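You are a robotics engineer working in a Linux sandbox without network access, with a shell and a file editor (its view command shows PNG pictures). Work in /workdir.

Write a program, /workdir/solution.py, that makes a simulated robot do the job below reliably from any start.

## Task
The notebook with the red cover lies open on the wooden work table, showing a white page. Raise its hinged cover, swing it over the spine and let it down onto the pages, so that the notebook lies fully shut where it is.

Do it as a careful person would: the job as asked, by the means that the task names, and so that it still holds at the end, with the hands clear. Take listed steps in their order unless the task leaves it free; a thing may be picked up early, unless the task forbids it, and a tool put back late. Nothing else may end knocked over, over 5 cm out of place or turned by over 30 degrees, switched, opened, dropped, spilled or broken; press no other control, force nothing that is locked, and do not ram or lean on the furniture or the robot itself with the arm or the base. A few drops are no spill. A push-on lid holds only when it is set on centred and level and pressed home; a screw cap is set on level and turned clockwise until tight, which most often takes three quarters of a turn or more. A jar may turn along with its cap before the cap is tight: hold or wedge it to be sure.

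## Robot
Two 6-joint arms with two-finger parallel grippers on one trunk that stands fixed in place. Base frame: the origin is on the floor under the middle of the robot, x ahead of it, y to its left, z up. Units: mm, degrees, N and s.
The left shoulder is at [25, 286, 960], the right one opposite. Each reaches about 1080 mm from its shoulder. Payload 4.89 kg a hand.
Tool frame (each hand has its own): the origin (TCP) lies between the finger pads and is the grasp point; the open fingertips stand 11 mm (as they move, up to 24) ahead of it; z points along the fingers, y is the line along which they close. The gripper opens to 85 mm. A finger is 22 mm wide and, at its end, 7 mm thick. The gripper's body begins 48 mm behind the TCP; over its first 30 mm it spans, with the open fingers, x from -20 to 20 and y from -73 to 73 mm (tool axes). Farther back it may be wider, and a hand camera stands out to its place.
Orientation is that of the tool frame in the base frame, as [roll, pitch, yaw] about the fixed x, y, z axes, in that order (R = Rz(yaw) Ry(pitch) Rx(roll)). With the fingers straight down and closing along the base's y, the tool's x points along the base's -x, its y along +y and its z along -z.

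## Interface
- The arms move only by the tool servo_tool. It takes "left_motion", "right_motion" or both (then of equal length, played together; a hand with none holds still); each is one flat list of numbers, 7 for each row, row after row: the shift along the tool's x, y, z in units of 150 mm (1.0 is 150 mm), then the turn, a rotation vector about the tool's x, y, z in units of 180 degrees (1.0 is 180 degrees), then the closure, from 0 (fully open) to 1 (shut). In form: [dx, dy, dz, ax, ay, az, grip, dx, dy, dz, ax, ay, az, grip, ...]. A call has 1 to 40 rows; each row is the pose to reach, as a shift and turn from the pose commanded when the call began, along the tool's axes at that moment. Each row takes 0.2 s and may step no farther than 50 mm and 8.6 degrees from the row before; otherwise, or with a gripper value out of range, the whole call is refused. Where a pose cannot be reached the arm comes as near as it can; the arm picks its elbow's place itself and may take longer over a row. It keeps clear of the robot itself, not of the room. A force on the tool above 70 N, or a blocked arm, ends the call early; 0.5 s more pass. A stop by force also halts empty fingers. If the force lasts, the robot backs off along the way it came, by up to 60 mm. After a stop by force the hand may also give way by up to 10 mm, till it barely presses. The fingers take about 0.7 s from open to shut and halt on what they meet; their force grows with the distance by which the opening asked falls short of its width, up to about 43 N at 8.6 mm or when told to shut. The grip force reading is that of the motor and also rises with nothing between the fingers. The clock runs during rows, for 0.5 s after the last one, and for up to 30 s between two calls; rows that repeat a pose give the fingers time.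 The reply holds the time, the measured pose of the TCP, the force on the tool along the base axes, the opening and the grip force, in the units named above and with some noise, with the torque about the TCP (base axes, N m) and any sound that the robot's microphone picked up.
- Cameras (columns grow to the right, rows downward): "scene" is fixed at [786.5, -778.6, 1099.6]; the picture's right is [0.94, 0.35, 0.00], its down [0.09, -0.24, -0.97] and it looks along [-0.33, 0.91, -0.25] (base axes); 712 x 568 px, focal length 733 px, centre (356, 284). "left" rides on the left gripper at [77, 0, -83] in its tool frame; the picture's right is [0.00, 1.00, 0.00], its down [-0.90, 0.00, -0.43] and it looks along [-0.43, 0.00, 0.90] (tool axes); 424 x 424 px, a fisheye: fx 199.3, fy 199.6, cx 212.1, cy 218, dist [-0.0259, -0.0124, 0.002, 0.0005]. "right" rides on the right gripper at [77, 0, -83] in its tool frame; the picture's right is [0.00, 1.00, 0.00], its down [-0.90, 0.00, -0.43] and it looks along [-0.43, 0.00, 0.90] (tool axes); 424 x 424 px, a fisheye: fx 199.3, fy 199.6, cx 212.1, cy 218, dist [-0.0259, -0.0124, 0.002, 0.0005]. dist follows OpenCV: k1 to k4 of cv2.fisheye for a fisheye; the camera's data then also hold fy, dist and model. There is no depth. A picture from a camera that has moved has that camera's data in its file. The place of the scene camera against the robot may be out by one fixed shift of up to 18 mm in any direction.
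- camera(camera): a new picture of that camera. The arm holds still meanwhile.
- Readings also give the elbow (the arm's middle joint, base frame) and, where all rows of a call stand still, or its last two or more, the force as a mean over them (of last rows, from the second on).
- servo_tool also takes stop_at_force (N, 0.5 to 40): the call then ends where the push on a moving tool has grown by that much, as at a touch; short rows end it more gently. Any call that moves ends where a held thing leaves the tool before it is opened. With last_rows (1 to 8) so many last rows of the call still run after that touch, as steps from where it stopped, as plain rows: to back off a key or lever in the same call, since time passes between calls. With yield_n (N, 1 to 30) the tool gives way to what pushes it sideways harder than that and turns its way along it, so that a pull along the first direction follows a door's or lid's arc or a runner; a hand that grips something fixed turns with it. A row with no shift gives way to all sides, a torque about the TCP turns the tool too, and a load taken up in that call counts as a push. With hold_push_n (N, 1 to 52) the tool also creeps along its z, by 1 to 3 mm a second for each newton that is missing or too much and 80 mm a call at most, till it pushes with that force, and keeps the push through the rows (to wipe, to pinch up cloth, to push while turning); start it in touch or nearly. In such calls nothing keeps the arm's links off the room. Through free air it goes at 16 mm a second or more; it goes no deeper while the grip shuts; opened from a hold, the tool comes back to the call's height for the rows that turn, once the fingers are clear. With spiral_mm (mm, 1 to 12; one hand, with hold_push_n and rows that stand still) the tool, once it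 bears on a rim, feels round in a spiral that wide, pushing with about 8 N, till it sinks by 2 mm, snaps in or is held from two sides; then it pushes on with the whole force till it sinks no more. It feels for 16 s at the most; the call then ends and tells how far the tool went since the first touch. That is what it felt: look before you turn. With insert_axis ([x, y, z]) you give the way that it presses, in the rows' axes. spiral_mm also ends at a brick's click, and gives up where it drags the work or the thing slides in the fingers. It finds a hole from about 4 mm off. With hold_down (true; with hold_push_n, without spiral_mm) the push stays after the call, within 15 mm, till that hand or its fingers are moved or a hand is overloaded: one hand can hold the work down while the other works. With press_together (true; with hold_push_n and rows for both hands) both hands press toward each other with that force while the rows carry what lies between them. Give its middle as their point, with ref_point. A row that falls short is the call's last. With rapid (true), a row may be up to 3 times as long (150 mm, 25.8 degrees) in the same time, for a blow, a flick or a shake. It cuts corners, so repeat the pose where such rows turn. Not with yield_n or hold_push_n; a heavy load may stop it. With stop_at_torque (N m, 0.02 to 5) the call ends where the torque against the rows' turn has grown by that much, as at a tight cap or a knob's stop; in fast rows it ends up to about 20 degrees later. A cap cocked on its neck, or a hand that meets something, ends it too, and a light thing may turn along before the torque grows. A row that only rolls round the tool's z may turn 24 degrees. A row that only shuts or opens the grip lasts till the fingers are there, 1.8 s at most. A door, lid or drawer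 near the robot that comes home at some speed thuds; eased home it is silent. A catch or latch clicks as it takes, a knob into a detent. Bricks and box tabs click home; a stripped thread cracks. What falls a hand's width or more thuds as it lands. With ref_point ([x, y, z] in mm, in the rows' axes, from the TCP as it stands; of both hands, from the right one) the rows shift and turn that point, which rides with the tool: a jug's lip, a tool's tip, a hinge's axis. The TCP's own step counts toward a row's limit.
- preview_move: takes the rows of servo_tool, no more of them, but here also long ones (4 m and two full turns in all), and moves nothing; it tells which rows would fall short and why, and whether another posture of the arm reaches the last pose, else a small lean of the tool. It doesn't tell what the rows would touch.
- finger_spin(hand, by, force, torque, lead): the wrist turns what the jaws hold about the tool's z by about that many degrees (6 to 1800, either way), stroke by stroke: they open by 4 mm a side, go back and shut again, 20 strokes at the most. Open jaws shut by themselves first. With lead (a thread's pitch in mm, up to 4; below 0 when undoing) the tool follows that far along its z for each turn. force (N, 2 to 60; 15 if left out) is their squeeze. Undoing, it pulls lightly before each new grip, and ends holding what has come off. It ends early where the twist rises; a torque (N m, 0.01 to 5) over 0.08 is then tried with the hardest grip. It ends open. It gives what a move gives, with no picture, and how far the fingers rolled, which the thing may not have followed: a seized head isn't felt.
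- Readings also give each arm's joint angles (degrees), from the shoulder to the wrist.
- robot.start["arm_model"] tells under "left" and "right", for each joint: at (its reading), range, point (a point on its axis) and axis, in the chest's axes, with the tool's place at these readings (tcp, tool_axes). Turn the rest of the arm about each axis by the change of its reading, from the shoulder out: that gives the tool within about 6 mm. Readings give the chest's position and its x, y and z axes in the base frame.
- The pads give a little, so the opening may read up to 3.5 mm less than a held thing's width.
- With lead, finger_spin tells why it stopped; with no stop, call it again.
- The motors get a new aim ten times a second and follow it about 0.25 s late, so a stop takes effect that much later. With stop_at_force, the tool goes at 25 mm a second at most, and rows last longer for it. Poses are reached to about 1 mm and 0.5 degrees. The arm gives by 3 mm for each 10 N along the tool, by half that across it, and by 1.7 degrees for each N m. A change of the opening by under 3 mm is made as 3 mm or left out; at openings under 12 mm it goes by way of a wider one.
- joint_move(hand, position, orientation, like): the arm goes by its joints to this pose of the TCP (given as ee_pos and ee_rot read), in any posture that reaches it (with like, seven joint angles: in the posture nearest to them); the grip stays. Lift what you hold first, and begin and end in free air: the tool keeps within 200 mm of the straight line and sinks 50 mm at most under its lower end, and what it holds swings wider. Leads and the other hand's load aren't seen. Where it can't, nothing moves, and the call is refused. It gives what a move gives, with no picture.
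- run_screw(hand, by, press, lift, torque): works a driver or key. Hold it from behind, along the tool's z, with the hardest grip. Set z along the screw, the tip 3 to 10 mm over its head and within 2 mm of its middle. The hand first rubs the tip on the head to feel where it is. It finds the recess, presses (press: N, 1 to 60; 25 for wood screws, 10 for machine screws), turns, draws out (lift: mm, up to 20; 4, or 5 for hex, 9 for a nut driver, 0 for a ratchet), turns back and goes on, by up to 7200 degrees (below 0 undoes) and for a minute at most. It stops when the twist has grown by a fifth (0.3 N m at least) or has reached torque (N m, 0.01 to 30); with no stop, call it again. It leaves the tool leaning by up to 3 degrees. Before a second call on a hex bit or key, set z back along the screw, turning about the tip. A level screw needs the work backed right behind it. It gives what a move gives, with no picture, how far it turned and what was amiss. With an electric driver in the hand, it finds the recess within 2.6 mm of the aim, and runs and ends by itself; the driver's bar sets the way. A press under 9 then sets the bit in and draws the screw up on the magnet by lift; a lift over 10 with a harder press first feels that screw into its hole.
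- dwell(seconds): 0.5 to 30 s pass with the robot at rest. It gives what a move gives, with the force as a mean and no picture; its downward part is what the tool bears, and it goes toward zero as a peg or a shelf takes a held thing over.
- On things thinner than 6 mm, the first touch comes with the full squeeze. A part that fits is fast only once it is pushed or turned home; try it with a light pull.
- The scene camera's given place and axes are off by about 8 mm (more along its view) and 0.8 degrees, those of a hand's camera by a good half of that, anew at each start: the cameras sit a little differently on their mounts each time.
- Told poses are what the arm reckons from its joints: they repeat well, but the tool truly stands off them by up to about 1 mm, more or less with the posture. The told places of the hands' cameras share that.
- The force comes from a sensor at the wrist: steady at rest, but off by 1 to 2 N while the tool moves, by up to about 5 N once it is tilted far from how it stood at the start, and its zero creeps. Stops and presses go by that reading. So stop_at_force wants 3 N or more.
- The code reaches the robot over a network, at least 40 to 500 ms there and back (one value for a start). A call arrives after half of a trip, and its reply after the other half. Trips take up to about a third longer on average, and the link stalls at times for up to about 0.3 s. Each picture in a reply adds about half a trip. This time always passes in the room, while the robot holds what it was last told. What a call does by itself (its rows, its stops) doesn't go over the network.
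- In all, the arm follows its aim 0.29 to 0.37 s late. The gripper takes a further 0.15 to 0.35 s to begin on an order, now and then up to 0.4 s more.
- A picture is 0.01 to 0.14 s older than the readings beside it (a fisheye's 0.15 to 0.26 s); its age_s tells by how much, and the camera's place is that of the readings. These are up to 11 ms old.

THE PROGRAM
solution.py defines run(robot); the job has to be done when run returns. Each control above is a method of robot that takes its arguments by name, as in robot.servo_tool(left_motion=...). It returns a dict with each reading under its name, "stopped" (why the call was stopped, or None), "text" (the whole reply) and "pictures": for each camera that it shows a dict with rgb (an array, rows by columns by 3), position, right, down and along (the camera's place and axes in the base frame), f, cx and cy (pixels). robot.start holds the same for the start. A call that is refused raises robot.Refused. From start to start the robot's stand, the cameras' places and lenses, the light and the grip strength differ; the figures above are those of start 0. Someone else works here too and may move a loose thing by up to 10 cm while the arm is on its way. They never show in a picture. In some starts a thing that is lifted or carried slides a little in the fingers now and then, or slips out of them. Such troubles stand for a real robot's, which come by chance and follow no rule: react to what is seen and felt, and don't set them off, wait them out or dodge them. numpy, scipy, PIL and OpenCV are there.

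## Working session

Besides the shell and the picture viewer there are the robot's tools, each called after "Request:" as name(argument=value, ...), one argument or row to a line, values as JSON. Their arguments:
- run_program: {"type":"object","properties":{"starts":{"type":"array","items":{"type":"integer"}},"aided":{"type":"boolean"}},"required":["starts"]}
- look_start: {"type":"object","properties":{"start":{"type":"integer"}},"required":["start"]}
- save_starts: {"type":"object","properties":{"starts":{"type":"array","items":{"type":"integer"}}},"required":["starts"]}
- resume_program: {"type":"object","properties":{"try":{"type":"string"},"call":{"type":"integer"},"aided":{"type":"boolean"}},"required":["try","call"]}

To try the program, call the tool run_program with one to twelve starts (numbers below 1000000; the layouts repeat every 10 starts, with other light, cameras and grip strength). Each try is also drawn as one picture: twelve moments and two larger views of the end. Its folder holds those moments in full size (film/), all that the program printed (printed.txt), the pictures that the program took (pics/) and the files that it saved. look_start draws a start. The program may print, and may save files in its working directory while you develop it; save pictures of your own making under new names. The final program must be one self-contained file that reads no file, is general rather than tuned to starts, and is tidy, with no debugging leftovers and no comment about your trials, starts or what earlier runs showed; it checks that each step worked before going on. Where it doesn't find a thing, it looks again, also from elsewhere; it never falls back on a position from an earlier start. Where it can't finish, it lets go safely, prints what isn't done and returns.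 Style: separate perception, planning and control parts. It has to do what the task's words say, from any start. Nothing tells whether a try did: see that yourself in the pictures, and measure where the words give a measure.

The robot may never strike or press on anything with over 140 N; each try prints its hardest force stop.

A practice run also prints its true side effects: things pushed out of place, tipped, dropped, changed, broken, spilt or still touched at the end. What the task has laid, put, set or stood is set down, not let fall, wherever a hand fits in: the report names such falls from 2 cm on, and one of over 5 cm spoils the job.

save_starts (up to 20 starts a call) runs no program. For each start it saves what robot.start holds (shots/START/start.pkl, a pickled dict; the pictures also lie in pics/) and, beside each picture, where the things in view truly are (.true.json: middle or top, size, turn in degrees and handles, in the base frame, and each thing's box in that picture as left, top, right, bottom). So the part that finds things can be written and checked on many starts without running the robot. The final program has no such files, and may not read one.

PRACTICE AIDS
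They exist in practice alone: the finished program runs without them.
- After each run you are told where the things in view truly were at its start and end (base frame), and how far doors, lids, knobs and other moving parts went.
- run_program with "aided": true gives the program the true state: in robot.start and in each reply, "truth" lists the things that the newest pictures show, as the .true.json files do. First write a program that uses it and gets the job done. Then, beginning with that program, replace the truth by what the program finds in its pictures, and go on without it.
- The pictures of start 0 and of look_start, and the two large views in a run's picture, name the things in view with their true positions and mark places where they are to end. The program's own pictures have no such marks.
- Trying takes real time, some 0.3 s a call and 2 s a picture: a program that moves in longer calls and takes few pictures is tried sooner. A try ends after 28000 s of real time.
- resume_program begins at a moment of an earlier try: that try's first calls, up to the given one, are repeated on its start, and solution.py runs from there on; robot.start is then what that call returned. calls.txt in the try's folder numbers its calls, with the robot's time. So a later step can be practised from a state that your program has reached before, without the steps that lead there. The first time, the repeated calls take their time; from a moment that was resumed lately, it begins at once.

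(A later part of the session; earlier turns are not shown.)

View /workdir/dev/m1.png

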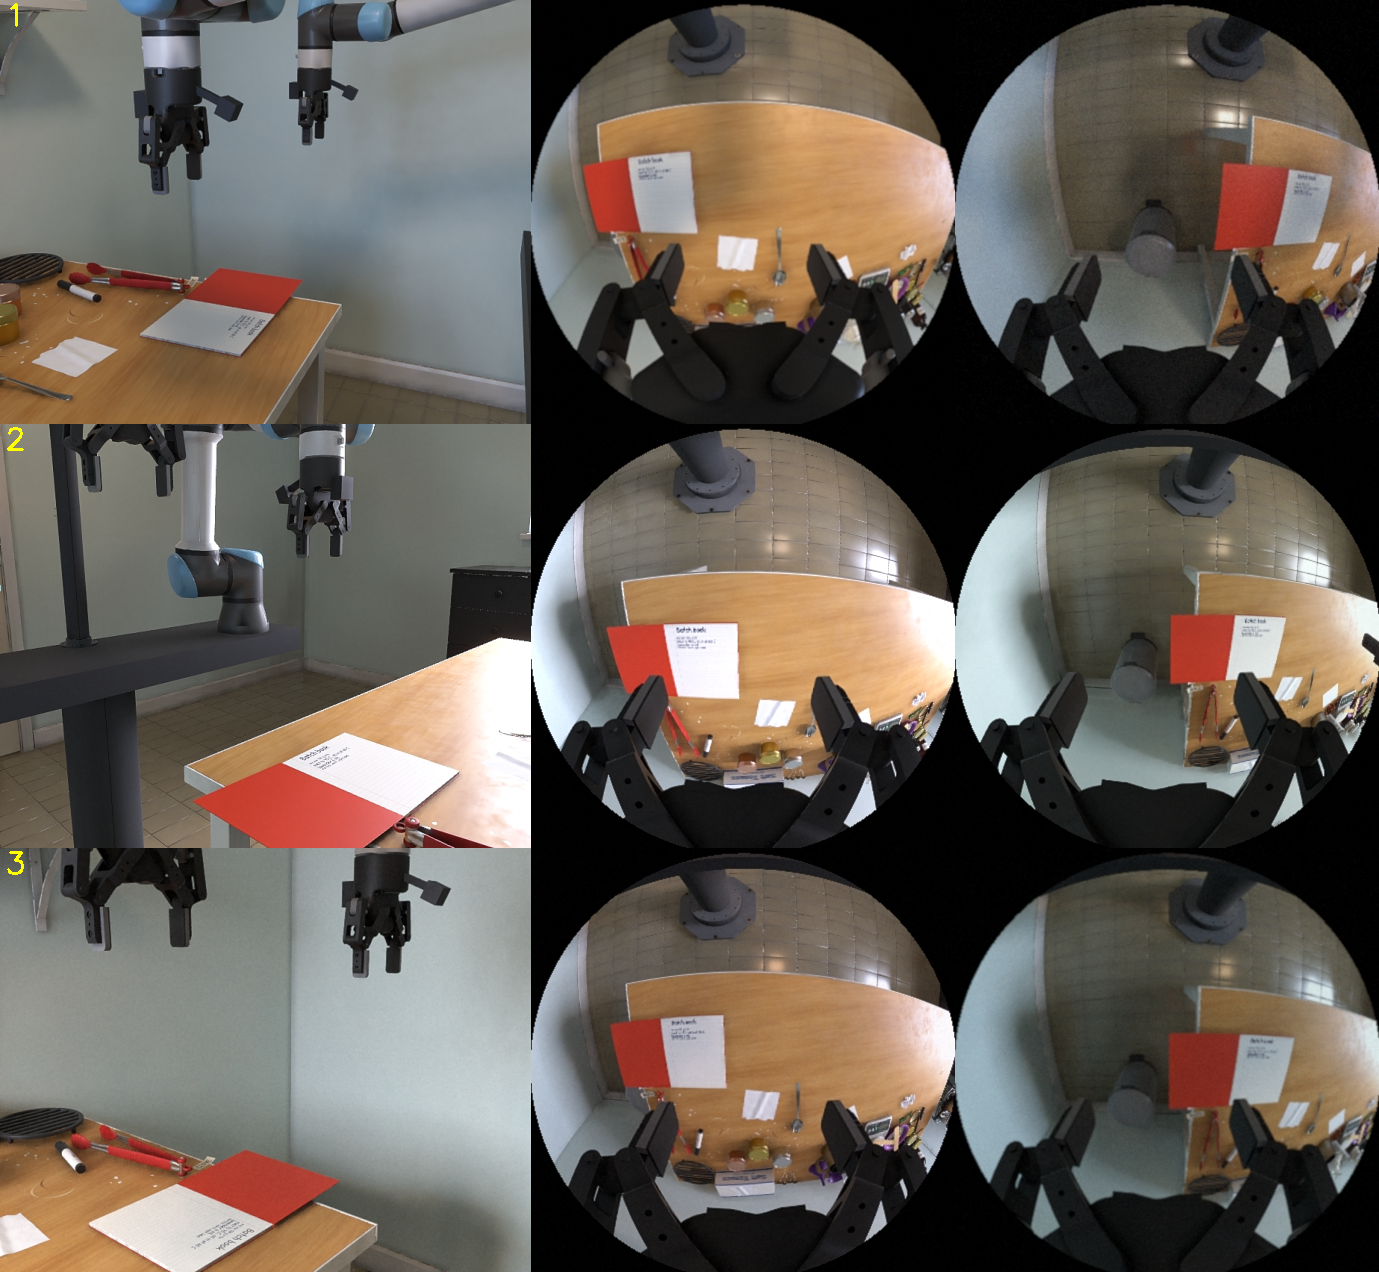

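View /workdir/dev/m2.png

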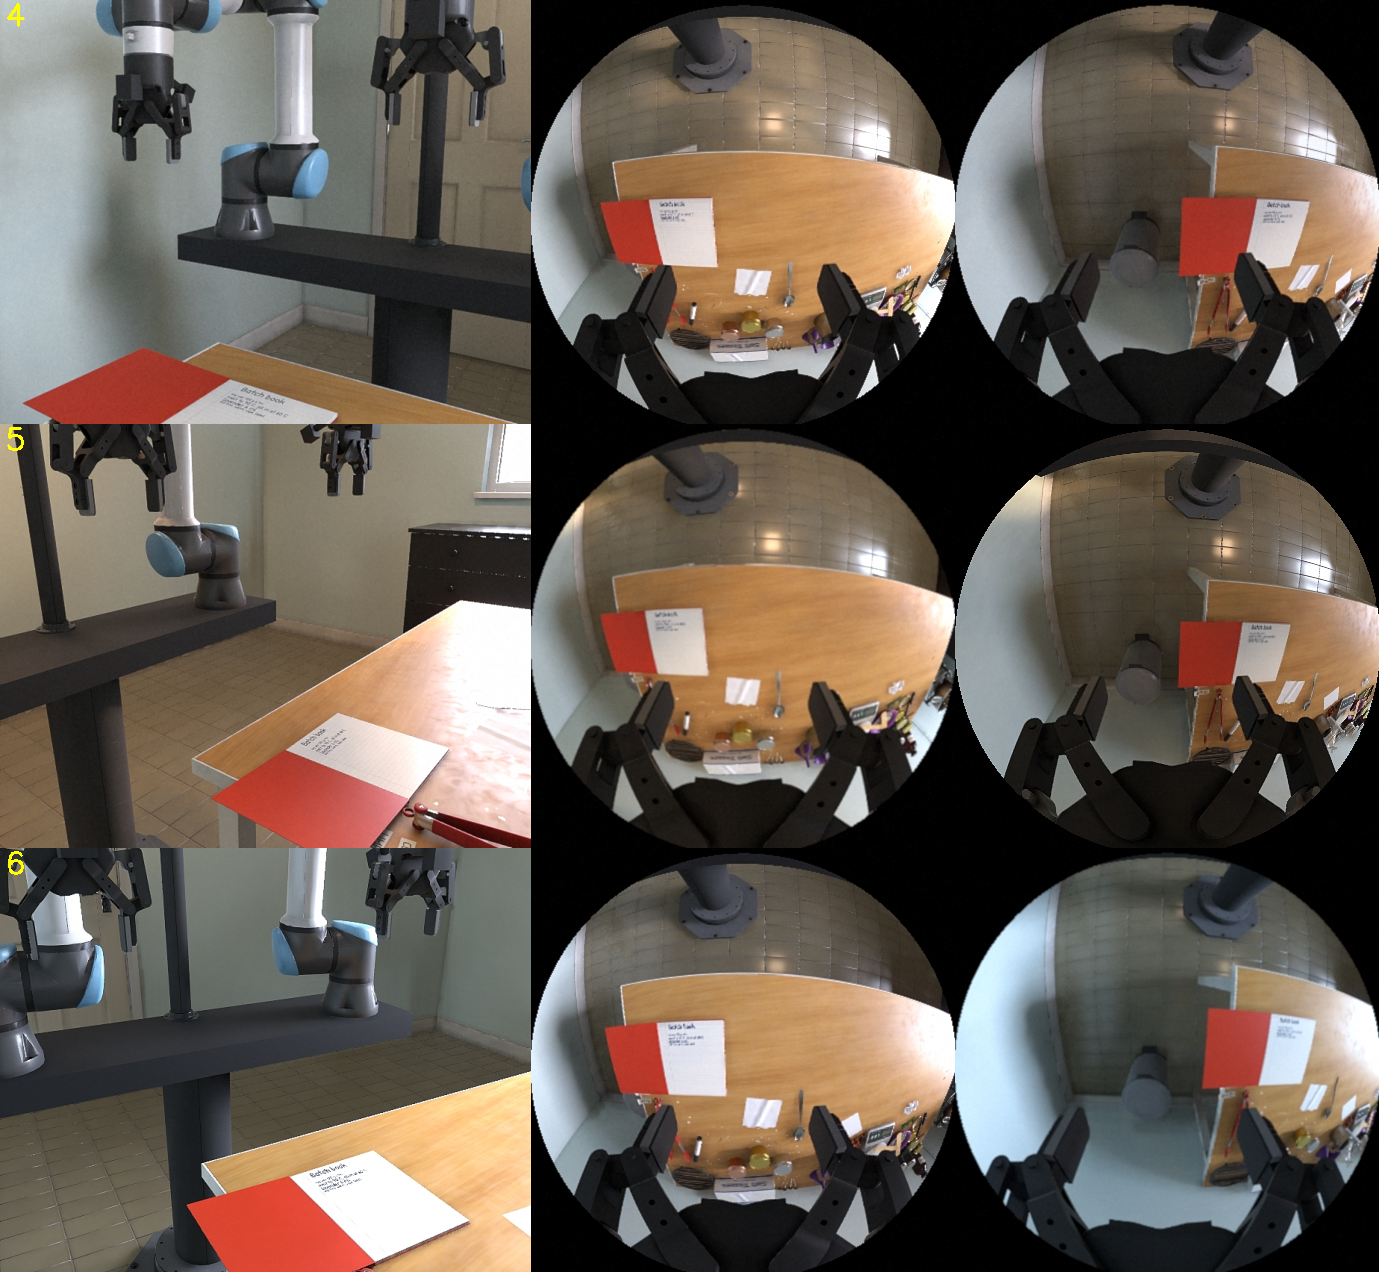

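View /workdir/dev/m3.png

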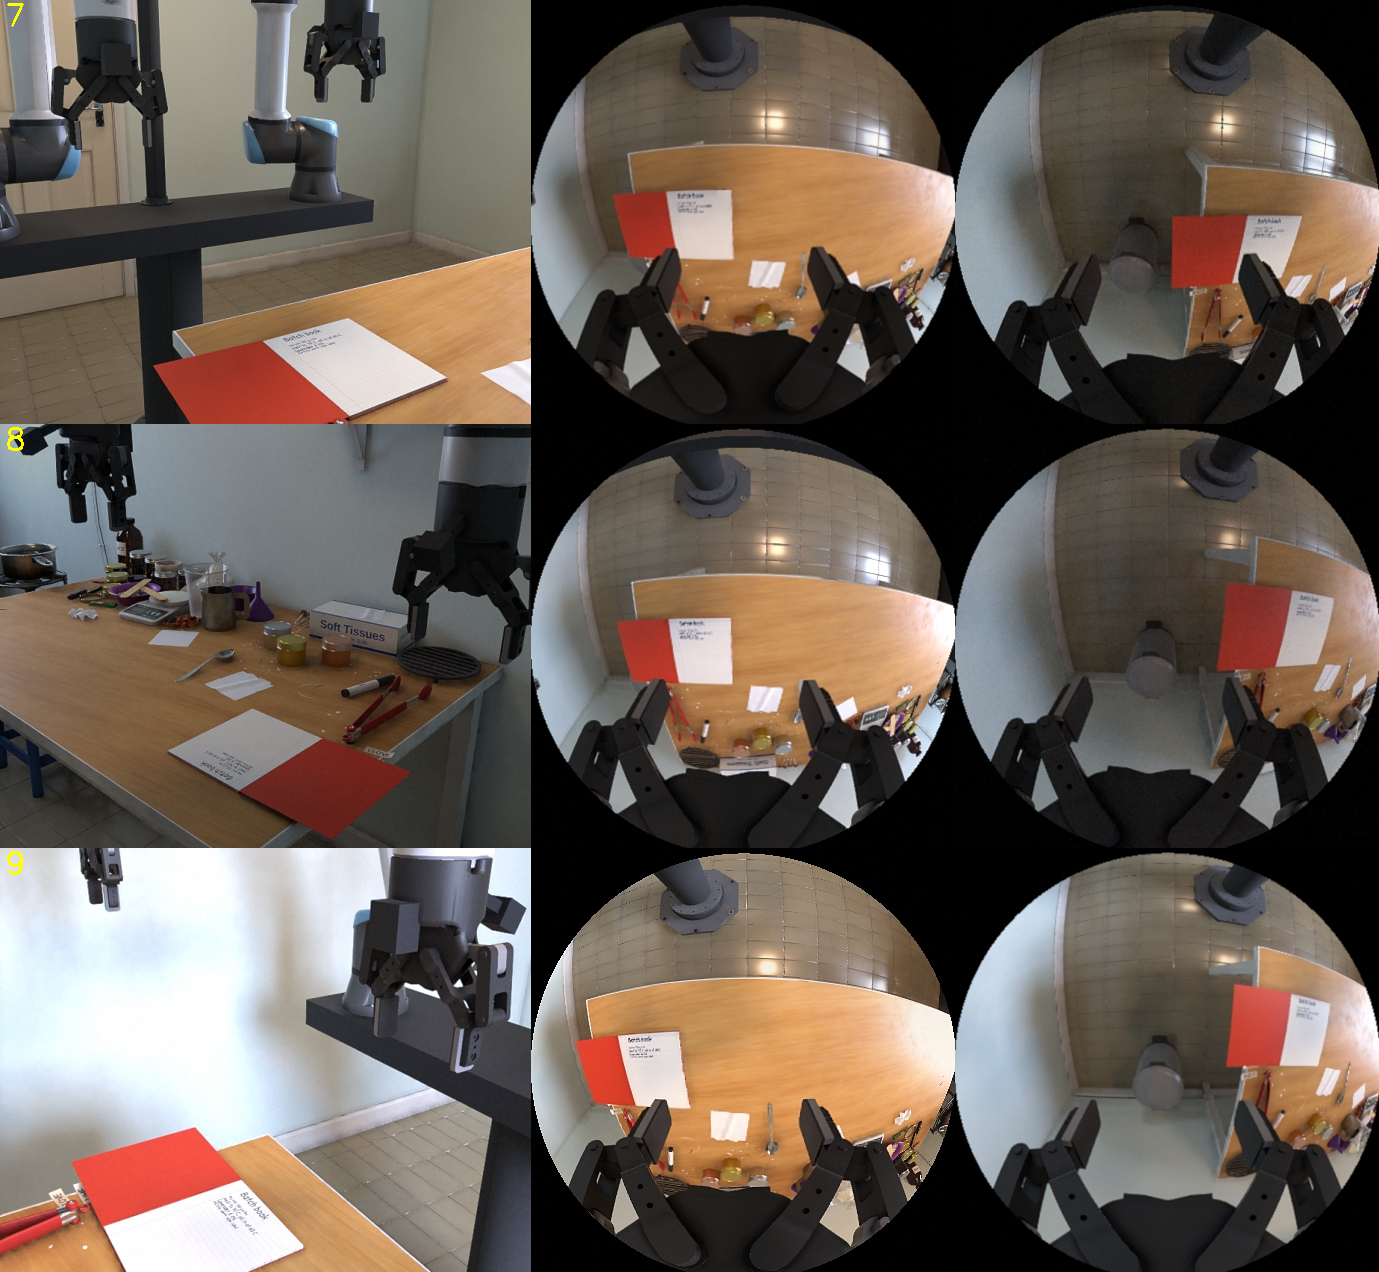

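```bash
cd /workdir; cat > dev/lib.py <<'E'
import numpy as np
from scipy.spatial.transform import Rotation as Rot, Slerp
UP=np.array([0,0,1.])
class Arm:
    def __init__(s,robot,hand):
        s.robot=robot;s.hand=hand;s.r=robot.start;s.gap=85.
    def pose(s):
        return np.array(s.r[s.hand+'_ee_pos'],float),Rot.from_euler('xyz',s.r[s.hand+'_ee_rot'],degrees=True)
    def rows(s,way,mm=30,deg=6):
        p0,R0=s.pose();out=[];p,R,g=p0,R0,s.gap
        for (q,Q,h) in way:
            n=int(max(1,np.ceil(np.linalg.norm(q-p)/mm),np.ceil(np.degrees((R.inv()*Q).magnitude())/deg)))
            sl=Slerp([0,1],Rot.concatenate([R,Q]))
            for k in range(1,n+1):
                t=k/n;out.append((p+(q-p)*t,sl(t),g+(h-g)*t))
            p,R,g=q,Q,h
        return out
    def enc(s,rows):
        p0,R0=s.pose();f=[]
        for q,Q,g in rows:
            f+=list(R0.inv().apply(q-p0)/150)+list((R0.inv()*Q).as_rotvec()/np.pi)+[float(np.clip(1-g/85,0,1))]
        return [float(x) for x in f]
    def go(s,way,mm=30,deg=6,**kw):
        rows=s.rows(way,mm,deg)
        for i in range(0,len(rows),40):
            s.r=s.robot.servo_tool(**{s.hand+'_motion':s.enc(rows[i:i+40])},**kw)
            s.gap=rows[i:i+40][-1][2]
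            if s.r['stopped']:break
        p,R=s.pose()
        print(s.hand,'t',s.r['t'],'err',np.round(p-way[-1][0],1),round(np.degrees((R.inv()*way[-1][1]).magnitude()),2),'w',s.r[s.hand+'_gripper_width'],'F',s.r[s.hand+'_wrist_force'],'J',s.r[s.hand+'_joint angles'],'stop',s.r['stopped'],list(s.r.get('pictures',{})))
        return s.r
E
cat dev/lib.py > solution.py; cat >> solution.py <<'E'
def tip(g): return min(24,11+np.sqrt(57.1**2-(37.6-(85-g)/2)**2)-43)
def truth(r):
    t=r.get('truth'); 
    if isinstance(t,dict): t=t['things']
    return {x['name']:x for x in t or []}
def show(r):
    T=truth(r)
    c=T.get('notebook cover');n=T.get('notebook')
    print('   cover',c and (c['now'],c['pivot'],c['handles']),'book',n and (n['centre'],n['yaw'],n['tilt']))
def run(robot):
    R=Arm(robot,'right');L=Arm(robot,'left')
    T=truth(robot.start);O=np.array(T['notebook cover']['pivot']);u=np.array([0,1.,0]);W=165
    p,Q=L.pose();r=L.go([(np.array([450,480,1120.]),Q,85)],mm=45);print(r['text']);show(r)
    def d(a):a=np.radians(a);return np.cos(a)*u+np.sin(a)*UP
    def ori(th):
        z=-d(th);x=np.array([-1.,0,0]);return Rot.from_matrix(np.c_[x,np.cross(z,x),z])
    def at(point,th,g,side):
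        # side +1: inner tip corner of finger on larger-angle side
        return (point+tip(g)*d(th)-side*g/2*d(th+90),ori(th),g)
    r=R.go([(O+np.array([80,-80,200]),ori(90),85)]);show(r)
    O=np.array(truth(r)['notebook cover']['pivot'])
    E=O+W*d(178)
    r=R.go([at(E-60*u+60*UP,150,30,1),at(E-25*u-16*UP,150,30,1)]);show(r)
    r=R.go([at(E+20*u-16*UP,150,30,1)],mm=10);show(r)
    def cage(ph,th,g,dep=22):
        return (O+(W-dep/2)*d(ph)+(tip(g)-dep/2)*d(th),ori(th),g)
    for seg in ([(170,150,28),(160,147,24),(150,143,20)],[(140,137,16),(130,130,16),(120,120,16)],[(110,110,16),(100,100,16)],[(90,90,16),(80,80,16)],[(70,70,16),(60,60,16)],[(50,52,16),(40,48,20),(30,45,24)]):
        r=R.go([cage(*a) for a in seg],mm=10,deg=4);show(r)
        robot.camera(camera='scene')
    top=O[2]
    r=R.go([at(O+(W-12)*u+12*UP,45,30,-1)],mm=8);show(r);robot.camera(camera='scene')
    r=R.go([at(O+(W-3)*u+8*UP,45,30,-1)],mm=3);show(r);robot.camera(camera='scene')
    r=R.go([at(O+(W+20)*u+8*UP,45,30,-1)],mm=3);show(r);print(r['text'])
    r=R.go([at(O+(W+40)*u+100*UP,45,30,-1),(O+np.array([80,80,200]),ori(90),85)]);show(r)
E
```

```text
(no output)
```

Request:
run_program(
  starts=[1],
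  aided=true,
)

```text
start 1: the program ran to its end; ended at 30 s after 22 calls; force stops 0; side effects: notebook cover is still touched; picture: runs/002_start1/film.png
truly, at the start (base frame, mm): notebook cover middle [710.0, -145.0, 729.0], turned to 178.0 degrees (shut 0.0, open 178.0); notebook middle [710.0, 20.0, 723.0], turned 90.0 degrees; fresh tissue middle [879.0, 200.0, 721.0], its own corners [[831.0, 255.0, 721.0], [820.0, 156.0, 720.0], [923.0, 145.0, 720.0], [932.0, 244.0, 720.0]], 100% lying open; tape label middle [844.0, -152.0, 722.0], turned -79.0 degrees; spoon middle [890.0, 315.0, 729.0], turned 6.0 degrees
truly, at the end (base frame, mm): notebook cover middle [710.0, 8.0, 769.0], turned to 31.1 degrees (shut 0.0, open 178.0); notebook middle [710.0, 20.0, 723.0], turned 90.0 degrees; fresh tissue middle [879.0, 200.0, 721.0], its own corners [[831.0, 255.0, 721.0], [820.0, 156.0, 720.0], [923.0, 145.0, 720.0], [932.0, 244.0, 720.0]], 100% lying open; tape label middle [780.0, -152.0, 722.0], turned -99.0 degrees; tape label middle [812.0, -152.0, 723.0], turned -86.0 degrees; tape label middle [844.0, -152.0, 722.0], turned -79.0 degrees; tongs middle [965.0, -75.0, 735.0], turned 4.0 degrees; spoon middle [890.0, 315.0, 729.0], turned 6.0 degrees; marker pen middle [1040.0, -10.0, 729.0], turned -15.0 degrees; tin lid middle [1045.0, 200.0, 769.0], turned -50.0 degrees; empty tin middle [1045.0, 200.0, 747.0], turned -50.0 degrees; tin lid middle [1112.0, 125.0, 769.0], turned -10.0 degrees; empty tin middle [1112.0, 125.0, 747.0], turned -10.0 degrees; tin lid middle [1095.0, 285.0, 769.0], turned -90.0 degrees
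truly, parts that move: notebook cover turns from 0 (shut) to 178 (open) degrees: 178 at the start, 31.1 to 178 on the way, 31.1 at the end
3.0], 90.0, 0)
right t 19.6 err [ 0.  -0.2  1.1] 0.37 w 17.7 F [0.0, -0.8, 0.1] J [23.4, 44.0, 0.0, 65.3, 105.6, 99.2, 23.7] stop None []
   cover (83.1, [710.0, -63.0, 726.0], [[710.0, -43.0, 890.0]]) book ([710.0, 20.0, 723.0], 90.0, 0)
right t 21.7 err [ 0.2  0.1 -0.3] 0.32 w 17.7 F [-0.3, -0.9, 0.6] J [31.8, 59.9, 0.0, 39.5, 82.1, 115.0, 35.6] stop None []
   cover (57.0, [710.0, -63.0, 726.0], [[710.0, 27.0, 865.0]]) book ([710.0, 20.0, 723.0], 90.0, 0)
right t 24.4 err [ -0.4 -22.1  26.3] 4.02 w 20.3 F [-0.4, -1.3, 1.7] J [36.0, 80.2, 0.0, 4.9, 58.3, 122.3, 44.0] stop None []
   cover (39.6, [710.0, -63.0, 726.0], [[710.0, 65.0, 831.0]]) book ([710.0, 20.0, 723.0], 90.0, 0)
right t 25.7 err [ -1.6 -36.1  66.6] 4.02 w 24.4 F [-0.4, -0.8, 1.3] J [36.2, 81.4, 0.0, 3.3, 57.7, 122.2, 44.2] stop None []
   cover (36.6, [710.0, -63.0, 726.0], [[710.0, 70.0, 825.0]]) book ([710.0, 20.0, 723.0], 90.0, 0)
right t 27.6 err [ -3.  -42.2  62.2] 3.67 w 30.4 F [-0.6, -0.8, 1.5] J [36.5, 83.0, 0.0, 1.1, 57.0, 122.5, 44.7] stop None []
   cover (32.9, [710.0, -63.0, 726.0], [[710.0, 76.0, 816.0]]) book ([710.0, 20.0, 723.0], 90.0, 0)
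right t 29.1 err [ -4.2 -62.5  58.3] 3.7 w 30.4 F [-0.6, -1.2, 1.6] J [36.7, 82.1, 0.0, 3.7, 58.7, 122.6, 44.4] stop None []
   cover (31.1, [710.0, -63.0, 726.0], [[710.0, 79.0, 811.0]]) book ([710.0, 20.0, 723.0], 90.0, 0)
t: 29.1
left_ee_pos: [449.9, 480.0, 1119.4]
left_ee_rot: [180.0, 0.1, 179.9]
left_wrist_force: [-0.4, -0.5, 0.3]
left_ft_torque: [0.09, -0.06, 0.0]
left_gripper_width: 85.3
left_gripper_force: 0.0
left_joint angles: [-28.6, -16.6, 0.0, 107.5, 90.9, 90.0, -28.7]
left_elbow: [-43.2, 356.0, 1366.9]
right_ee_pos: [705.8, 65.9, 819.9]
right_ee_rot: [-138.6, 0.6, -179.4]
right_wrist_force: [-0.6, -1.2, 1.6]
right_ft_torque: [0.31, -0.05, 0.12]
right_gripper_width: 30.4
right_gripper_force: 0.0
right_joint angles: [36.7, 82.1, 0.0, 3.7, 58.7, 122.6, 44.4]
right_elbow: [393.1, -162.9, 1018.1]
right hand out of reach, approached as far as the arm can: row 3 (row 3: joint 3 at its end (1 is at the shoulder); short by 4.0 mm and 0.0 degrees)
right joints allow a turn about the tool's z of: [130.0, -220.0]
chest position: [0.0, 0.1, 960.1]
chest axes: [[1.0, 0.0, 0.0], [0.0, 1.0, 0.0], [0.0, 0.0, 1.0]]
right t 30.1 err [ -84.6   49.9 -105.4] 41.41 w 30.4 F [-0.5, -1.2, 1.1] J [36.8, 82.5, 0.0, 2.8, 58.2, 122.6, 44.5] stop None []
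   cover (31.1, [710.0, -63.0, 726.0], [[710.0, 79.0, 811.0]]) book ([710.0, 20.0, 723.0], 90.0, 0)
```

View /workdir/runs/002_start1/film.png

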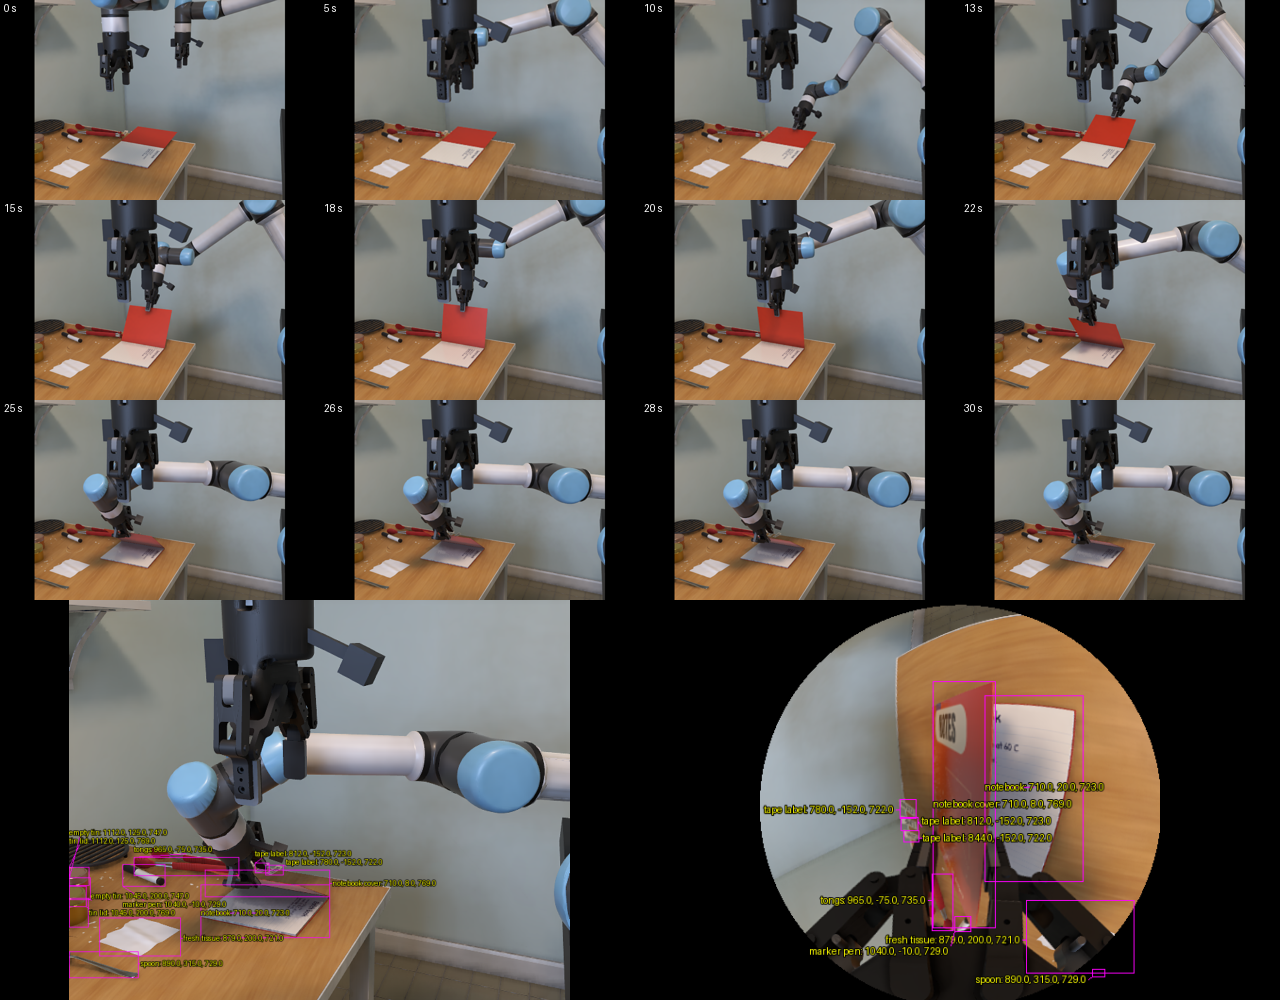

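```bash
cd /workdir; ls -R runs/002_start1; cat runs/002_start1/printed.txt; cat runs/002_start1/calls.txt
```

```text
runs/002_start1:
calls.txt
film
film.png
pics
printed.txt
solution.py

runs/002_start1/film:
00_0s.png
01_5s.png
02_10s.png
03_13s.png
04_15s.png
05_18s.png
06_20s.png
07_22s.png
08_25s.png
09_26s.png
10_28s.png
11_30s.png

runs/002_start1/pics:
000_left.json
000_left.png
000_right.json
000_right.png
000_scene.json
000_scene.png
008_scene.json
008_scene.png
010_scene.json
010_scene.png
012_scene.json
012_scene.png
014_scene.json
014_scene.png
016_scene.json
016_scene.png
018_scene.json
018_scene.png
020_scene.json
020_scene.png
022_scene.json
022_scene.png
left t 2.3 err [-0.6  0.1 -0.6] 0.36 w 85.3 F [0.3, -0.2, -0.1] J [-28.8, -16.8, 0.0, 107.6, 91.0, 89.7, -28.9] stop None []
t: 2.3
left_ee_pos: [449.4, 480.1, 1119.4]
left_ee_rot: [-179.8, 0.3, 179.9]
left_wrist_force: [0.3, -0.2, -0.1]
left_ft_torque: [0.03, 0.04, 0.01]
left_gripper_width: 85.3
left_gripper_force: 0.0
left_joint angles: [-28.8, -16.8, 0.0, 107.6, 91.0, 89.7, -28.9]
left_elbow: [-43.8, 354.8, 1367.0]
right_ee_pos: [622.8, -339.0, 1031.8]
right_ee_rot: [-180.0, 0.0, 180.0]
right_wrist_force: [0.2, 0.0, -0.3]
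right_ft_torque: [0.0, 0.03, 0.0]
right_gripper_width: 85.3
right_gripper_force: 0.2
right_joint angles: [-5.4, 10.1, 0.0, 95.3, 105.5, 90.0, -5.4]
right_elbow: [134.7, -420.0, 1377.9]
left joints allow a turn about the tool's z of: [140.0, -200.0]
chest position: [-0.1, 0.1, 960.1]
chest axes: [[1.0, 0.0001, 0.0], [-0.0001, 1.0, 0.0], [0.0, 0.0, 1.0]]
   cover (178.0, [710.0, -63.0, 726.0], [[710.0, -228.0, 732.0]]) book None
right t 5.0 err [-0.3  0.5 -0.3] 0.14 w 85.3 F [0.4, -0.8, -0.3] J [11.0, 43.3, 0.0, 61.8, 104.9, 90.1, 11.0] stop None []
   cover (178.0, [710.0, -63.0, 726.0], [[710.0, -228.0, 732.0]]) book ([710.0, 20.0, 723.0], 90.0, 0)
right t 8.6 err [ 0.5  0.4 -0.2] 0.1 w 30.4 F [0.7, 2.2, -0.9] J [-16.7, 50.6, 0.0, 95.0, 119.0, 33.9, -31.1] stop None []
   cover (178.0, [710.0, -63.0, 726.0], [[710.0, -228.0, 732.0]]) book ([710.0, 20.0, 723.0], 90.0, 0)
right t 10.3 err [-0.1 -0.   0.1] 0.14 w 30.4 F [1.1, 1.7, -1.6] J [-12.9, 51.0, 0.0, 96.2, 126.1, 32.4, -24.5] stop None []
   cover (178.0, [710.0, -63.0, 726.0], [[710.0, -228.0, 732.0]]) book ([710.0, 20.0, 723.0], 90.0, 0)
right t 12.6 err [-0.3 -0.1  0.4] 0.14 w 21.6 F [0.5, 1.5, -1.5] J [-10.2, 41.8, 0.0, 97.5, 126.2, 38.1, -16.7] stop None []
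   cover (153.3, [710.0, -63.0, 726.0], [[710.0, -210.0, 800.0]]) book ([710.0, 20.0, 723.0], 90.0, 0)
right t 15.3 err [ 0.  -0.5 -0.8] 0.0 w 17.7 F [0.7, 0.9, -1.1] J [1.6, 34.2, 0.0, 92.3, 127.5, 60.0, 1.8] stop None []
   cover (123.4, [710.0, -63.0, 726.0], [[710.0, -154.0, 864.0]]) book ([710.0, 20.0, 723.0], 90.0, 0)
right t 17.4 err [ 0.   0.6 -0.1] 0.1 w 17.7 F [-0.1, -0.5, -0.5] J [12.9, 35.9, 0.0, 81.3, 119.5, 80.2, 13.1] stop None []
   cover (102.9, [710.0, -63.0, 726.0], [[710.0, -99.0, 887.0]]) book ([710.0, 20.0, 723.0], 90.0, 0)
right t 19.6 err [ 0.  -0.2  1.1] 0.37 w 17.7 F [0.0, -0.8, 0.1] J [23.4, 44.0, 0.0, 65.3, 105.6, 99.2, 23.7] stop None []
   cover (83.1, [710.0, -63.0, 726.0], [[710.0, -43.0, 890.0]]) book ([710.0, 20.0, 723.0], 90.0, 0)
right t 21.7 err [ 0.2  0.1 -0.3] 0.32 w 17.7 F [-0.3, -0.9, 0.6] J [31.8, 59.9, 0.0, 39.5, 82.1, 115.0, 35.6] stop None []
   cover (57.0, [710.0, -63.0, 726.0], [[710.0, 27.0, 865.0]]) book ([710.0, 20.0, 723.0], 90.0, 0)
right t 24.4 err [ -0.4 -22.1  26.3] 4.02 w 20.3 F [-0.4, -1.3, 1.7] J [36.0, 80.2, 0.0, 4.9, 58.3, 122.3, 44.0] stop None []
   cover (39.6, [710.0, -63.0, 726.0], [[710.0, 65.0, 831.0]]) book ([710.0, 20.0, 723.0], 90.0, 0)
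right t 25.7 err [ -1.6 -36.1  66.6] 4.02 w 24.4 F [-0.4, -0.8, 1.3] J [36.2, 81.4, 0.0, 3.3, 57.7, 122.2, 44.2] stop None []
   cover (36.6, [710.0, -63.0, 726.0], [[710.0, 70.0, 825.0]]) book ([710.0, 20.0, 723.0], 90.0, 0)
right t 27.6 err [ -3.  -42.2  62.2] 3.67 w 30.4 F [-0.6, -0.8, 1.5] J [36.5, 83.0, 0.0, 1.1, 57.0, 122.5, 44.7] stop None []
   cover (32.9, [710.0, -63.0, 726.0], [[710.0, 76.0, 816.0]]) book ([710.0, 20.0, 723.0], 90.0, 0)
right t 29.1 err [ -4.2 -62.5  58.3] 3.7 w 30.4 F [-0.6, -1.2, 1.6] J [36.7, 82.1, 0.0, 3.7, 58.7, 122.6, 44.4] stop None []
   cover (31.1, [710.0, -63.0, 726.0], [[710.0, 79.0, 811.0]]) book ([710.0, 20.0, 723.0], 90.0, 0)
t: 29.1
left_ee_pos: [449.9, 480.0, 1119.4]
left_ee_rot: [180.0, 0.1, 179.9]
left_wrist_force: [-0.4, -0.5, 0.3]
left_ft_torque: [0.09, -0.06, 0.0]
left_gripper_width: 85.3
left_gripper_force: 0.0
left_joint angles: [-28.6, -16.6, 0.0, 107.5, 90.9, 90.0, -28.7]
left_elbow: [-43.2, 356.0, 1366.9]
right_ee_pos: [705.8, 65.9, 819.9]
right_ee_rot: [-138.6, 0.6, -179.4]
right_wrist_force: [-0.6, -1.2, 1.6]
right_ft_torque: [0.31, -0.05, 0.12]
right_gripper_width: 30.4
right_gripper_force: 0.0
right_joint angles: [36.7, 82.1, 0.0, 3.7, 58.7, 122.6, 44.4]
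right_elbow: [393.1, -162.9, 1018.1]
right hand out of reach, approached as far as the arm can: row 3 (row 3: joint 3 at its end (1 is at the shoulder); short by 4.0 mm and 0.0 degrees)
right joints allow a turn about the tool's z of: [130.0, -220.0]
chest position: [0.0, 0.1, 960.1]
chest axes: [[1.0, 0.0, 0.0], [0.0, 1.0, 0.0], [0.0, 0.0, 1.0]]
right t 30.1 err [ -84.6   49.9 -105.4] 41.41 w 30.4 F [-0.5, -1.2, 1.1] J [36.8, 82.5, 0.0, 2.8, 58.2, 122.6, 44.5] stop None []
   cover (31.1, [710.0, -63.0, 726.0], [[710.0, 79.0, 811.0]]) book ([710.0, 20.0, 723.0], 90.0, 0)
1 2.3 s servo_tool
2 5.0 s servo_tool
3 8.6 s servo_tool
4 10.3 s servo_tool
5 12.6 s servo_tool
6 12.7 s camera
7 15.3 s servo_tool
8 15.4 s camera
9 17.4 s servo_tool
10 17.6 s camera
11 19.6 s servo_tool
12 19.7 s camera
13 21.7 s servo_tool
14 21.8 s camera
15 24.4 s servo_tool
16 24.5 s camera
17 25.7 s servo_tool
18 25.9 s camera
19 27.6 s servo_tool
20 27.7 s camera
21 29.1 s servo_tool
22 30.1 s servo_tool
```

```bash
cd /workdir; cat > dev/kin.py <<'E'
import pickle,numpy as np
from scipy.spatial.transform import Rotation as Rot
s=pickle.load(open('shots/1/start.pkl','rb'))
class K:
    def __init__(k,hand):
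        m=s['arm_model'][hand];k.idx=[0,1,3,4,5,6]
        k.at=np.array(m['at'])[k.idx];k.pt=np.array(m['point'])[k.idx]+s['chest position'];k.ax=np.array(m['axis'])[k.idx]
        k.ax/=np.linalg.norm(k.ax,axis=1)[:,None]
        k.tcp=np.array(m['tcp'])+s['chest position'];k.R=Rot.from_matrix(np.array(m['tool_axes']).T).as_matrix();k.rng=np.array(m['range'])[k.idx]
    def fk(k,q):
        R=np.eye(3);t=np.zeros(3);P=[];A=[]
        for i in range(6):
            P.append(R@k.pt[i]+t);A.append(R@k.ax[i])
            r=Rot.from_rotvec(k.ax[i]*np.radians(q[i]-k.at[i])).as_matrix()
            t=t+R@(k.pt[i]-r@k.pt[i]);R=R@r
        return R@k.tcp+t,R@k.R,np.array(P),np.array(A)
    def ik(k,p,R,q):
        q=np.array(q,float)
        for it in range(60):
            a,B,P,A=k.fk(q)
            e=np.r_[p-a,300*Rot.from_matrix(R@B.T).as_rotvec()]
            if np.linalg.norm(e)<.1:break
            J=np.vstack([np.cross(A,a-P).T,300*A.T])
            dq=np.degrees(J.T@np.linalg.solve(J@J.T+25*np.eye(6),e));dq*=min(1,12/np.abs(dq).max())
            q=np.clip(q+dq,k.rng[:,0],k.rng[:,1])
        return q,np.linalg.norm(e)
UP=np.array([0,0,1.]);u=np.array([0,1.,0])
def d(a):a=np.radians(a);return np.cos(a)*u+np.sin(a)*UP
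def ori(th,lean):
    z=-d(th);x=np.array([-1.,0,0]);return np.c_[x,np.cross(z,x),z]@Rot.from_euler('y',-lean,degrees=True).as_matrix()
if __name__=='__main__':
    k=K('right');print(k.fk([36.7,82.1,3.7,58.7,122.6,44.4])[0], ori(90,30)[:,2])
    for O in ([660,-63],[710,-63],[710,-13],[780,57],[710,87],[610,-63],[660,-163]):
      print(O)
      for off,al,lean in ((-60,45,20),(-60,45,30),(-60,50,30),(-70,50,35),(-70,55,35),(-70,55,45)):
        q=k.at;out=[]
        for ph,th in ((120,120),(178,145),(150,140),(120,120),(90,90),(60,60),(30,al),(0,al)):
            R=ori(th,lean);p=np.array([O[0]+off,O[1],726])+(150 if ph else 185)*d(ph)-24*R[:,2]
            q,e=k.ik(p,R,q)
            if ph in(178,0):out.append((np.round(q).astype(int).tolist(),round(e),'wz',np.round(k.fk(q)[2][2:5,2]).tolist()))
        print('  ',off,al,lean,*out)
E
python3 dev/kin.py
```

```text
[705.63177155  65.87779128 820.08488222] [ 5.00000000e-01 -5.30287619e-17 -8.66025404e-01]
[660, -63]
   -60 45 20 ([-17, 47, 130, 188, 33, -1], 0, 'wz', [1248.0, 856.0, 856.0]) ([49, 68, 49, 94, 134, 50], 0, 'wz', [1118.0, 941.0, 941.0])
   -60 45 30 ([-17, 55, 132, 217, 35, 15], 0, 'wz', [1203.0, 815.0, 815.0]) ([51, 65, 60, 111, 141, 45], 0, 'wz', [1139.0, 913.0, 913.0])
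   -60 50 30 ([-17, 55, 132, 217, 35, 15], 0, 'wz', [1203.0, 815.0, 815.0]) ([50, 63, 64, 118, 138, 43], 0, 'wz', [1154.0, 918.0, 918.0])
   -70 50 35 ([-16, 59, 134, 231, 36, 22], 0, 'wz', [1177.0, 795.0, 795.0]) ([51, 62, 70, 127, 141, 40], 0, 'wz', [1161.0, 901.0, 901.0])
   -70 55 35 ([-16, 59, 134, 231, 36, 22], 0, 'wz', [1177.0, 795.0, 795.0]) ([50, 60, 73, 133, 138, 39], 0, 'wz', [1172.0, 904.0, 904.0])
   -70 55 45 ([-14, 67, 133, 253, 43, 35], 0, 'wz', [1128.0, 759.0, 759.0]) ([52, 62, 79, 152, 144, 31], 0, 'wz', [1162.0, 860.0, 860.0])
[710, -63]
   -60 45 20 ([-15, 49, 122, 184, 34, 2], 0, 'wz', [1239.0, 852.0, 852.0]) ([46, 73, 39, 92, 135, 47], 0, 'wz', [1083.0, 937.0, 937.0])
   -60 45 30 ([-15, 55, 124, 211, 36, 18], 0, 'wz', [1203.0, 811.0, 811.0]) ([48, 69, 52, 110, 141, 40], 0, 'wz', [1112.0, 908.0, 908.0])
   -60 50 30 ([-15, 55, 124, 211, 36, 18], 0, 'wz', [1203.0, 811.0, 811.0]) ([47, 67, 57, 118, 138, 39], 0, 'wz', [1129.0, 913.0, 913.0])
   -70 50 35 ([-14, 58, 126, 224, 38, 24], 0, 'wz', [1183.0, 792.0, 792.0]) ([48, 65, 63, 127, 141, 36], 0, 'wz', [1138.0, 895.0, 895.0])
   -70 55 35 ([-14, 58, 126, 224, 38, 24], 0, 'wz', [1183.0, 792.0, 792.0]) ([48, 63, 66, 133, 138, 35], 0, 'wz', [1150.0, 899.0, 899.0])
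   -70 55 45 ([-12, 64, 126, 245, 44, 37], 0, 'wz', [1143.0, 758.0, 758.0]) ([49, 65, 72, 153, 143, 26], 0, 'wz', [1141.0, 853.0, 853.0])
[710, -13]
   -60 45 20 ([-10, 51, 120, 193, 35, 12], 0, 'wz', [1226.0, 838.0, 838.0]) ([49, 87, 9, 74, 134, 49], 0, 'wz', [983.0, 941.0, 941.0])
   -60 45 30 ([-8, 57, 122, 217, 39, 26], 0, 'wz', [1193.0, 801.0, 801.0]) ([50, 76, 36, 99, 141, 44], 0, 'wz', [1062.0, 913.0, 913.0])
   -60 50 30 ([-8, 57, 122, 217, 39, 26], 0, 'wz', [1193.0, 801.0, 801.0]) ([49, 73, 42, 107, 138, 42], 0, 'wz', [1085.0, 917.0, 917.0])
   -70 50 35 ([-8, 59, 124, 229, 42, 32], 0, 'wz', [1176.0, 785.0, 785.0]) ([51, 71, 50, 117, 141, 39], 0, 'wz', [1101.0, 900.0, 900.0])
   -70 55 35 ([-8, 59, 124, 229, 42, 32], 0, 'wz', [1176.0, 785.0, 785.0]) ([50, 68, 55, 124, 138, 38], 0, 'wz', [1117.0, 903.0, 903.0])
   -70 55 45 ([-5, 65, 123, 246, 51, 42], 0, 'wz', [1142.0, 754.0, 754.0]) ([51, 69, 62, 143, 144, 30], 0, 'wz', [1114.0, 859.0, 859.0])
[780, 57]
   -60 45 20 ([-1, 57, 105, 192, 39, 24], 0, 'wz', [1194.0, 823.0, 823.0]) ([47, 112, 2, -66, 136, 49], 880, 'wz', [801.0, 641.0, 641.0])
   -60 45 30 ([0, 60, 107, 212, 45, 36], 0, 'wz', [1173.0, 792.0, 792.0]) ([50, 107, 2, 57, 141, 43], 411, 'wz', [837.0, 711.0, 711.0])
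   -60 50 30 ([0, 60, 107, 212, 45, 36], 0, 'wz', [1173.0, 792.0, 792.0]) ([49, 104, 2, 68, 138, 41], 334, 'wz', [855.0, 745.0, 745.0])
   -70 50 35 ([2, 61, 109, 222, 49, 41], 0, 'wz', [1164.0, 778.0, 778.0]) ([50, 94, 2, 89, 141, 39], 232, 'wz', [933.0, 895.0, 895.0])
   -70 55 35 ([2, 61, 109, 222, 49, 41], 0, 'wz', [1164.0, 778.0, 778.0]) ([49, 100, 2, 89, 138, 37], 64, 'wz', [887.0, 807.0, 807.0])
   -70 55 45 ([5, 65, 109, 235, 59, 48], 0, 'wz', [1141.0, 751.0, 751.0]) ([50, 85, 25, 124, 143, 29], 0, 'wz', [995.0, 857.0, 857.0])
[710, 87]
   -60 45 20 ([2, 55, 114, 204, 41, 29], 0, 'wz', [1203.0, 818.0, 818.0]) ([52, 112, 2, -66, 135, 54], 854, 'wz', [801.0, 641.0, 641.0])
   -60 45 30 ([4, 59, 116, 223, 48, 40], 0, 'wz', [1179.0, 789.0, 789.0]) ([54, 106, 2, 52, 140, 49], 388, 'wz', [840.0, 717.0, 717.0])
   -60 50 30 ([4, 59, 116, 223, 48, 40], 0, 'wz', [1179.0, 789.0, 789.0]) ([53, 105, 2, 63, 137, 47], 235, 'wz', [852.0, 740.0, 740.0])
   -70 50 35 ([6, 61, 117, 232, 52, 44], 0, 'wz', [1167.0, 776.0, 776.0]) ([55, 93, 2, 84, 141, 46], 179, 'wz', [937.0, 902.0, 902.0])
   -70 55 35 ([6, 61, 117, 232, 52, 44], 0, 'wz', [1167.0, 776.0, 776.0]) ([54, 89, 10, 95, 138, 44], 0, 'wz', [970.0, 911.0, 911.0])
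   -70 55 45 ([10, 65, 117, 244, 63, 51], 0, 'wz', [1142.0, 750.0, 750.0]) ([55, 82, 31, 120, 144, 37], 0, 'wz', [1022.0, 868.0, 868.0])
[610, -63]
   -60 45 20 ([-19, 46, 138, 192, 33, -5], 0, 'wz', [1253.0, 862.0, 862.0]) ([52, 64, 56, 96, 133, 53], 0, 'wz', [1144.0, 945.0, 945.0])
   -60 45 30 ([-19, 56, 140, 223, 34, 11], 0, 'wz', [1195.0, 820.0, 820.0]) ([53, 62, 66, 111, 140, 49], 0, 'wz', [1161.0, 919.0, 919.0])
   -60 50 30 ([-19, 56, 140, 223, 34, 11], 0, 'wz', [1195.0, 820.0, 820.0]) ([53, 60, 70, 118, 137, 47], 0, 'wz', [1175.0, 923.0, 923.0])
   -70 50 35 ([-19, 62, 142, 238, 35, 18], 0, 'wz', [1158.0, 800.0, 800.0]) ([54, 59, 75, 126, 141, 45], 0, 'wz', [1180.0, 907.0, 907.0])
   -70 55 35 ([-19, 62, 142, 238, 35, 18], 0, 'wz', [1158.0, 800.0, 800.0]) ([53, 57, 79, 133, 138, 43], 0, 'wz', [1190.0, 910.0, 910.0])
   -70 55 45 ([-17, 71, 140, 262, 41, 33], 0, 'wz', [1098.0, 761.0, 761.0]) ([55, 59, 84, 150, 144, 36], 0, 'wz', [1180.0, 867.0, 867.0])
[660, -163]
   -60 45 20 ([-29, 42, 130, 163, 33, -23], 0, 'wz', [1277.0, 889.0, 889.0]) ([44, 58, 73, 113, 136, 43], 0, 'wz', [1188.0, 934.0, 934.0])
   -60 45 30 ([-30, 49, 135, 192, 30, -9], 0, 'wz', [1239.0, 848.0, 848.0]) ([45, 57, 81, 130, 142, 37], 0, 'wz', [1194.0, 903.0, 903.0])
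   -60 50 30 ([-30, 49, 135, 192, 30, -9], 0, 'wz', [1239.0, 848.0, 848.0]) ([45, 55, 84, 136, 138, 35], 0, 'wz', [1204.0, 908.0, 908.0])
   -70 50 35 ([-31, 54, 138, 209, 29, -2], 0, 'wz', [1211.0, 827.0, 827.0]) ([46, 55, 89, 145, 141, 32], 0, 'wz', [1205.0, 890.0, 890.0])
   -70 55 35 ([-31, 54, 138, 209, 29, -2], 0, 'wz', [1211.0, 827.0, 827.0]) ([45, 53, 91, 151, 138, 31], 0, 'wz', [1213.0, 894.0, 894.0])
   -70 55 45 ([-31, 65, 137, 239, 31, 16], 0, 'wz', [1142.0, 778.0, 778.0]) ([46, 57, 95, 171, 142, 22], 0, 'wz', [1194.0, 848.0, 848.0])
```

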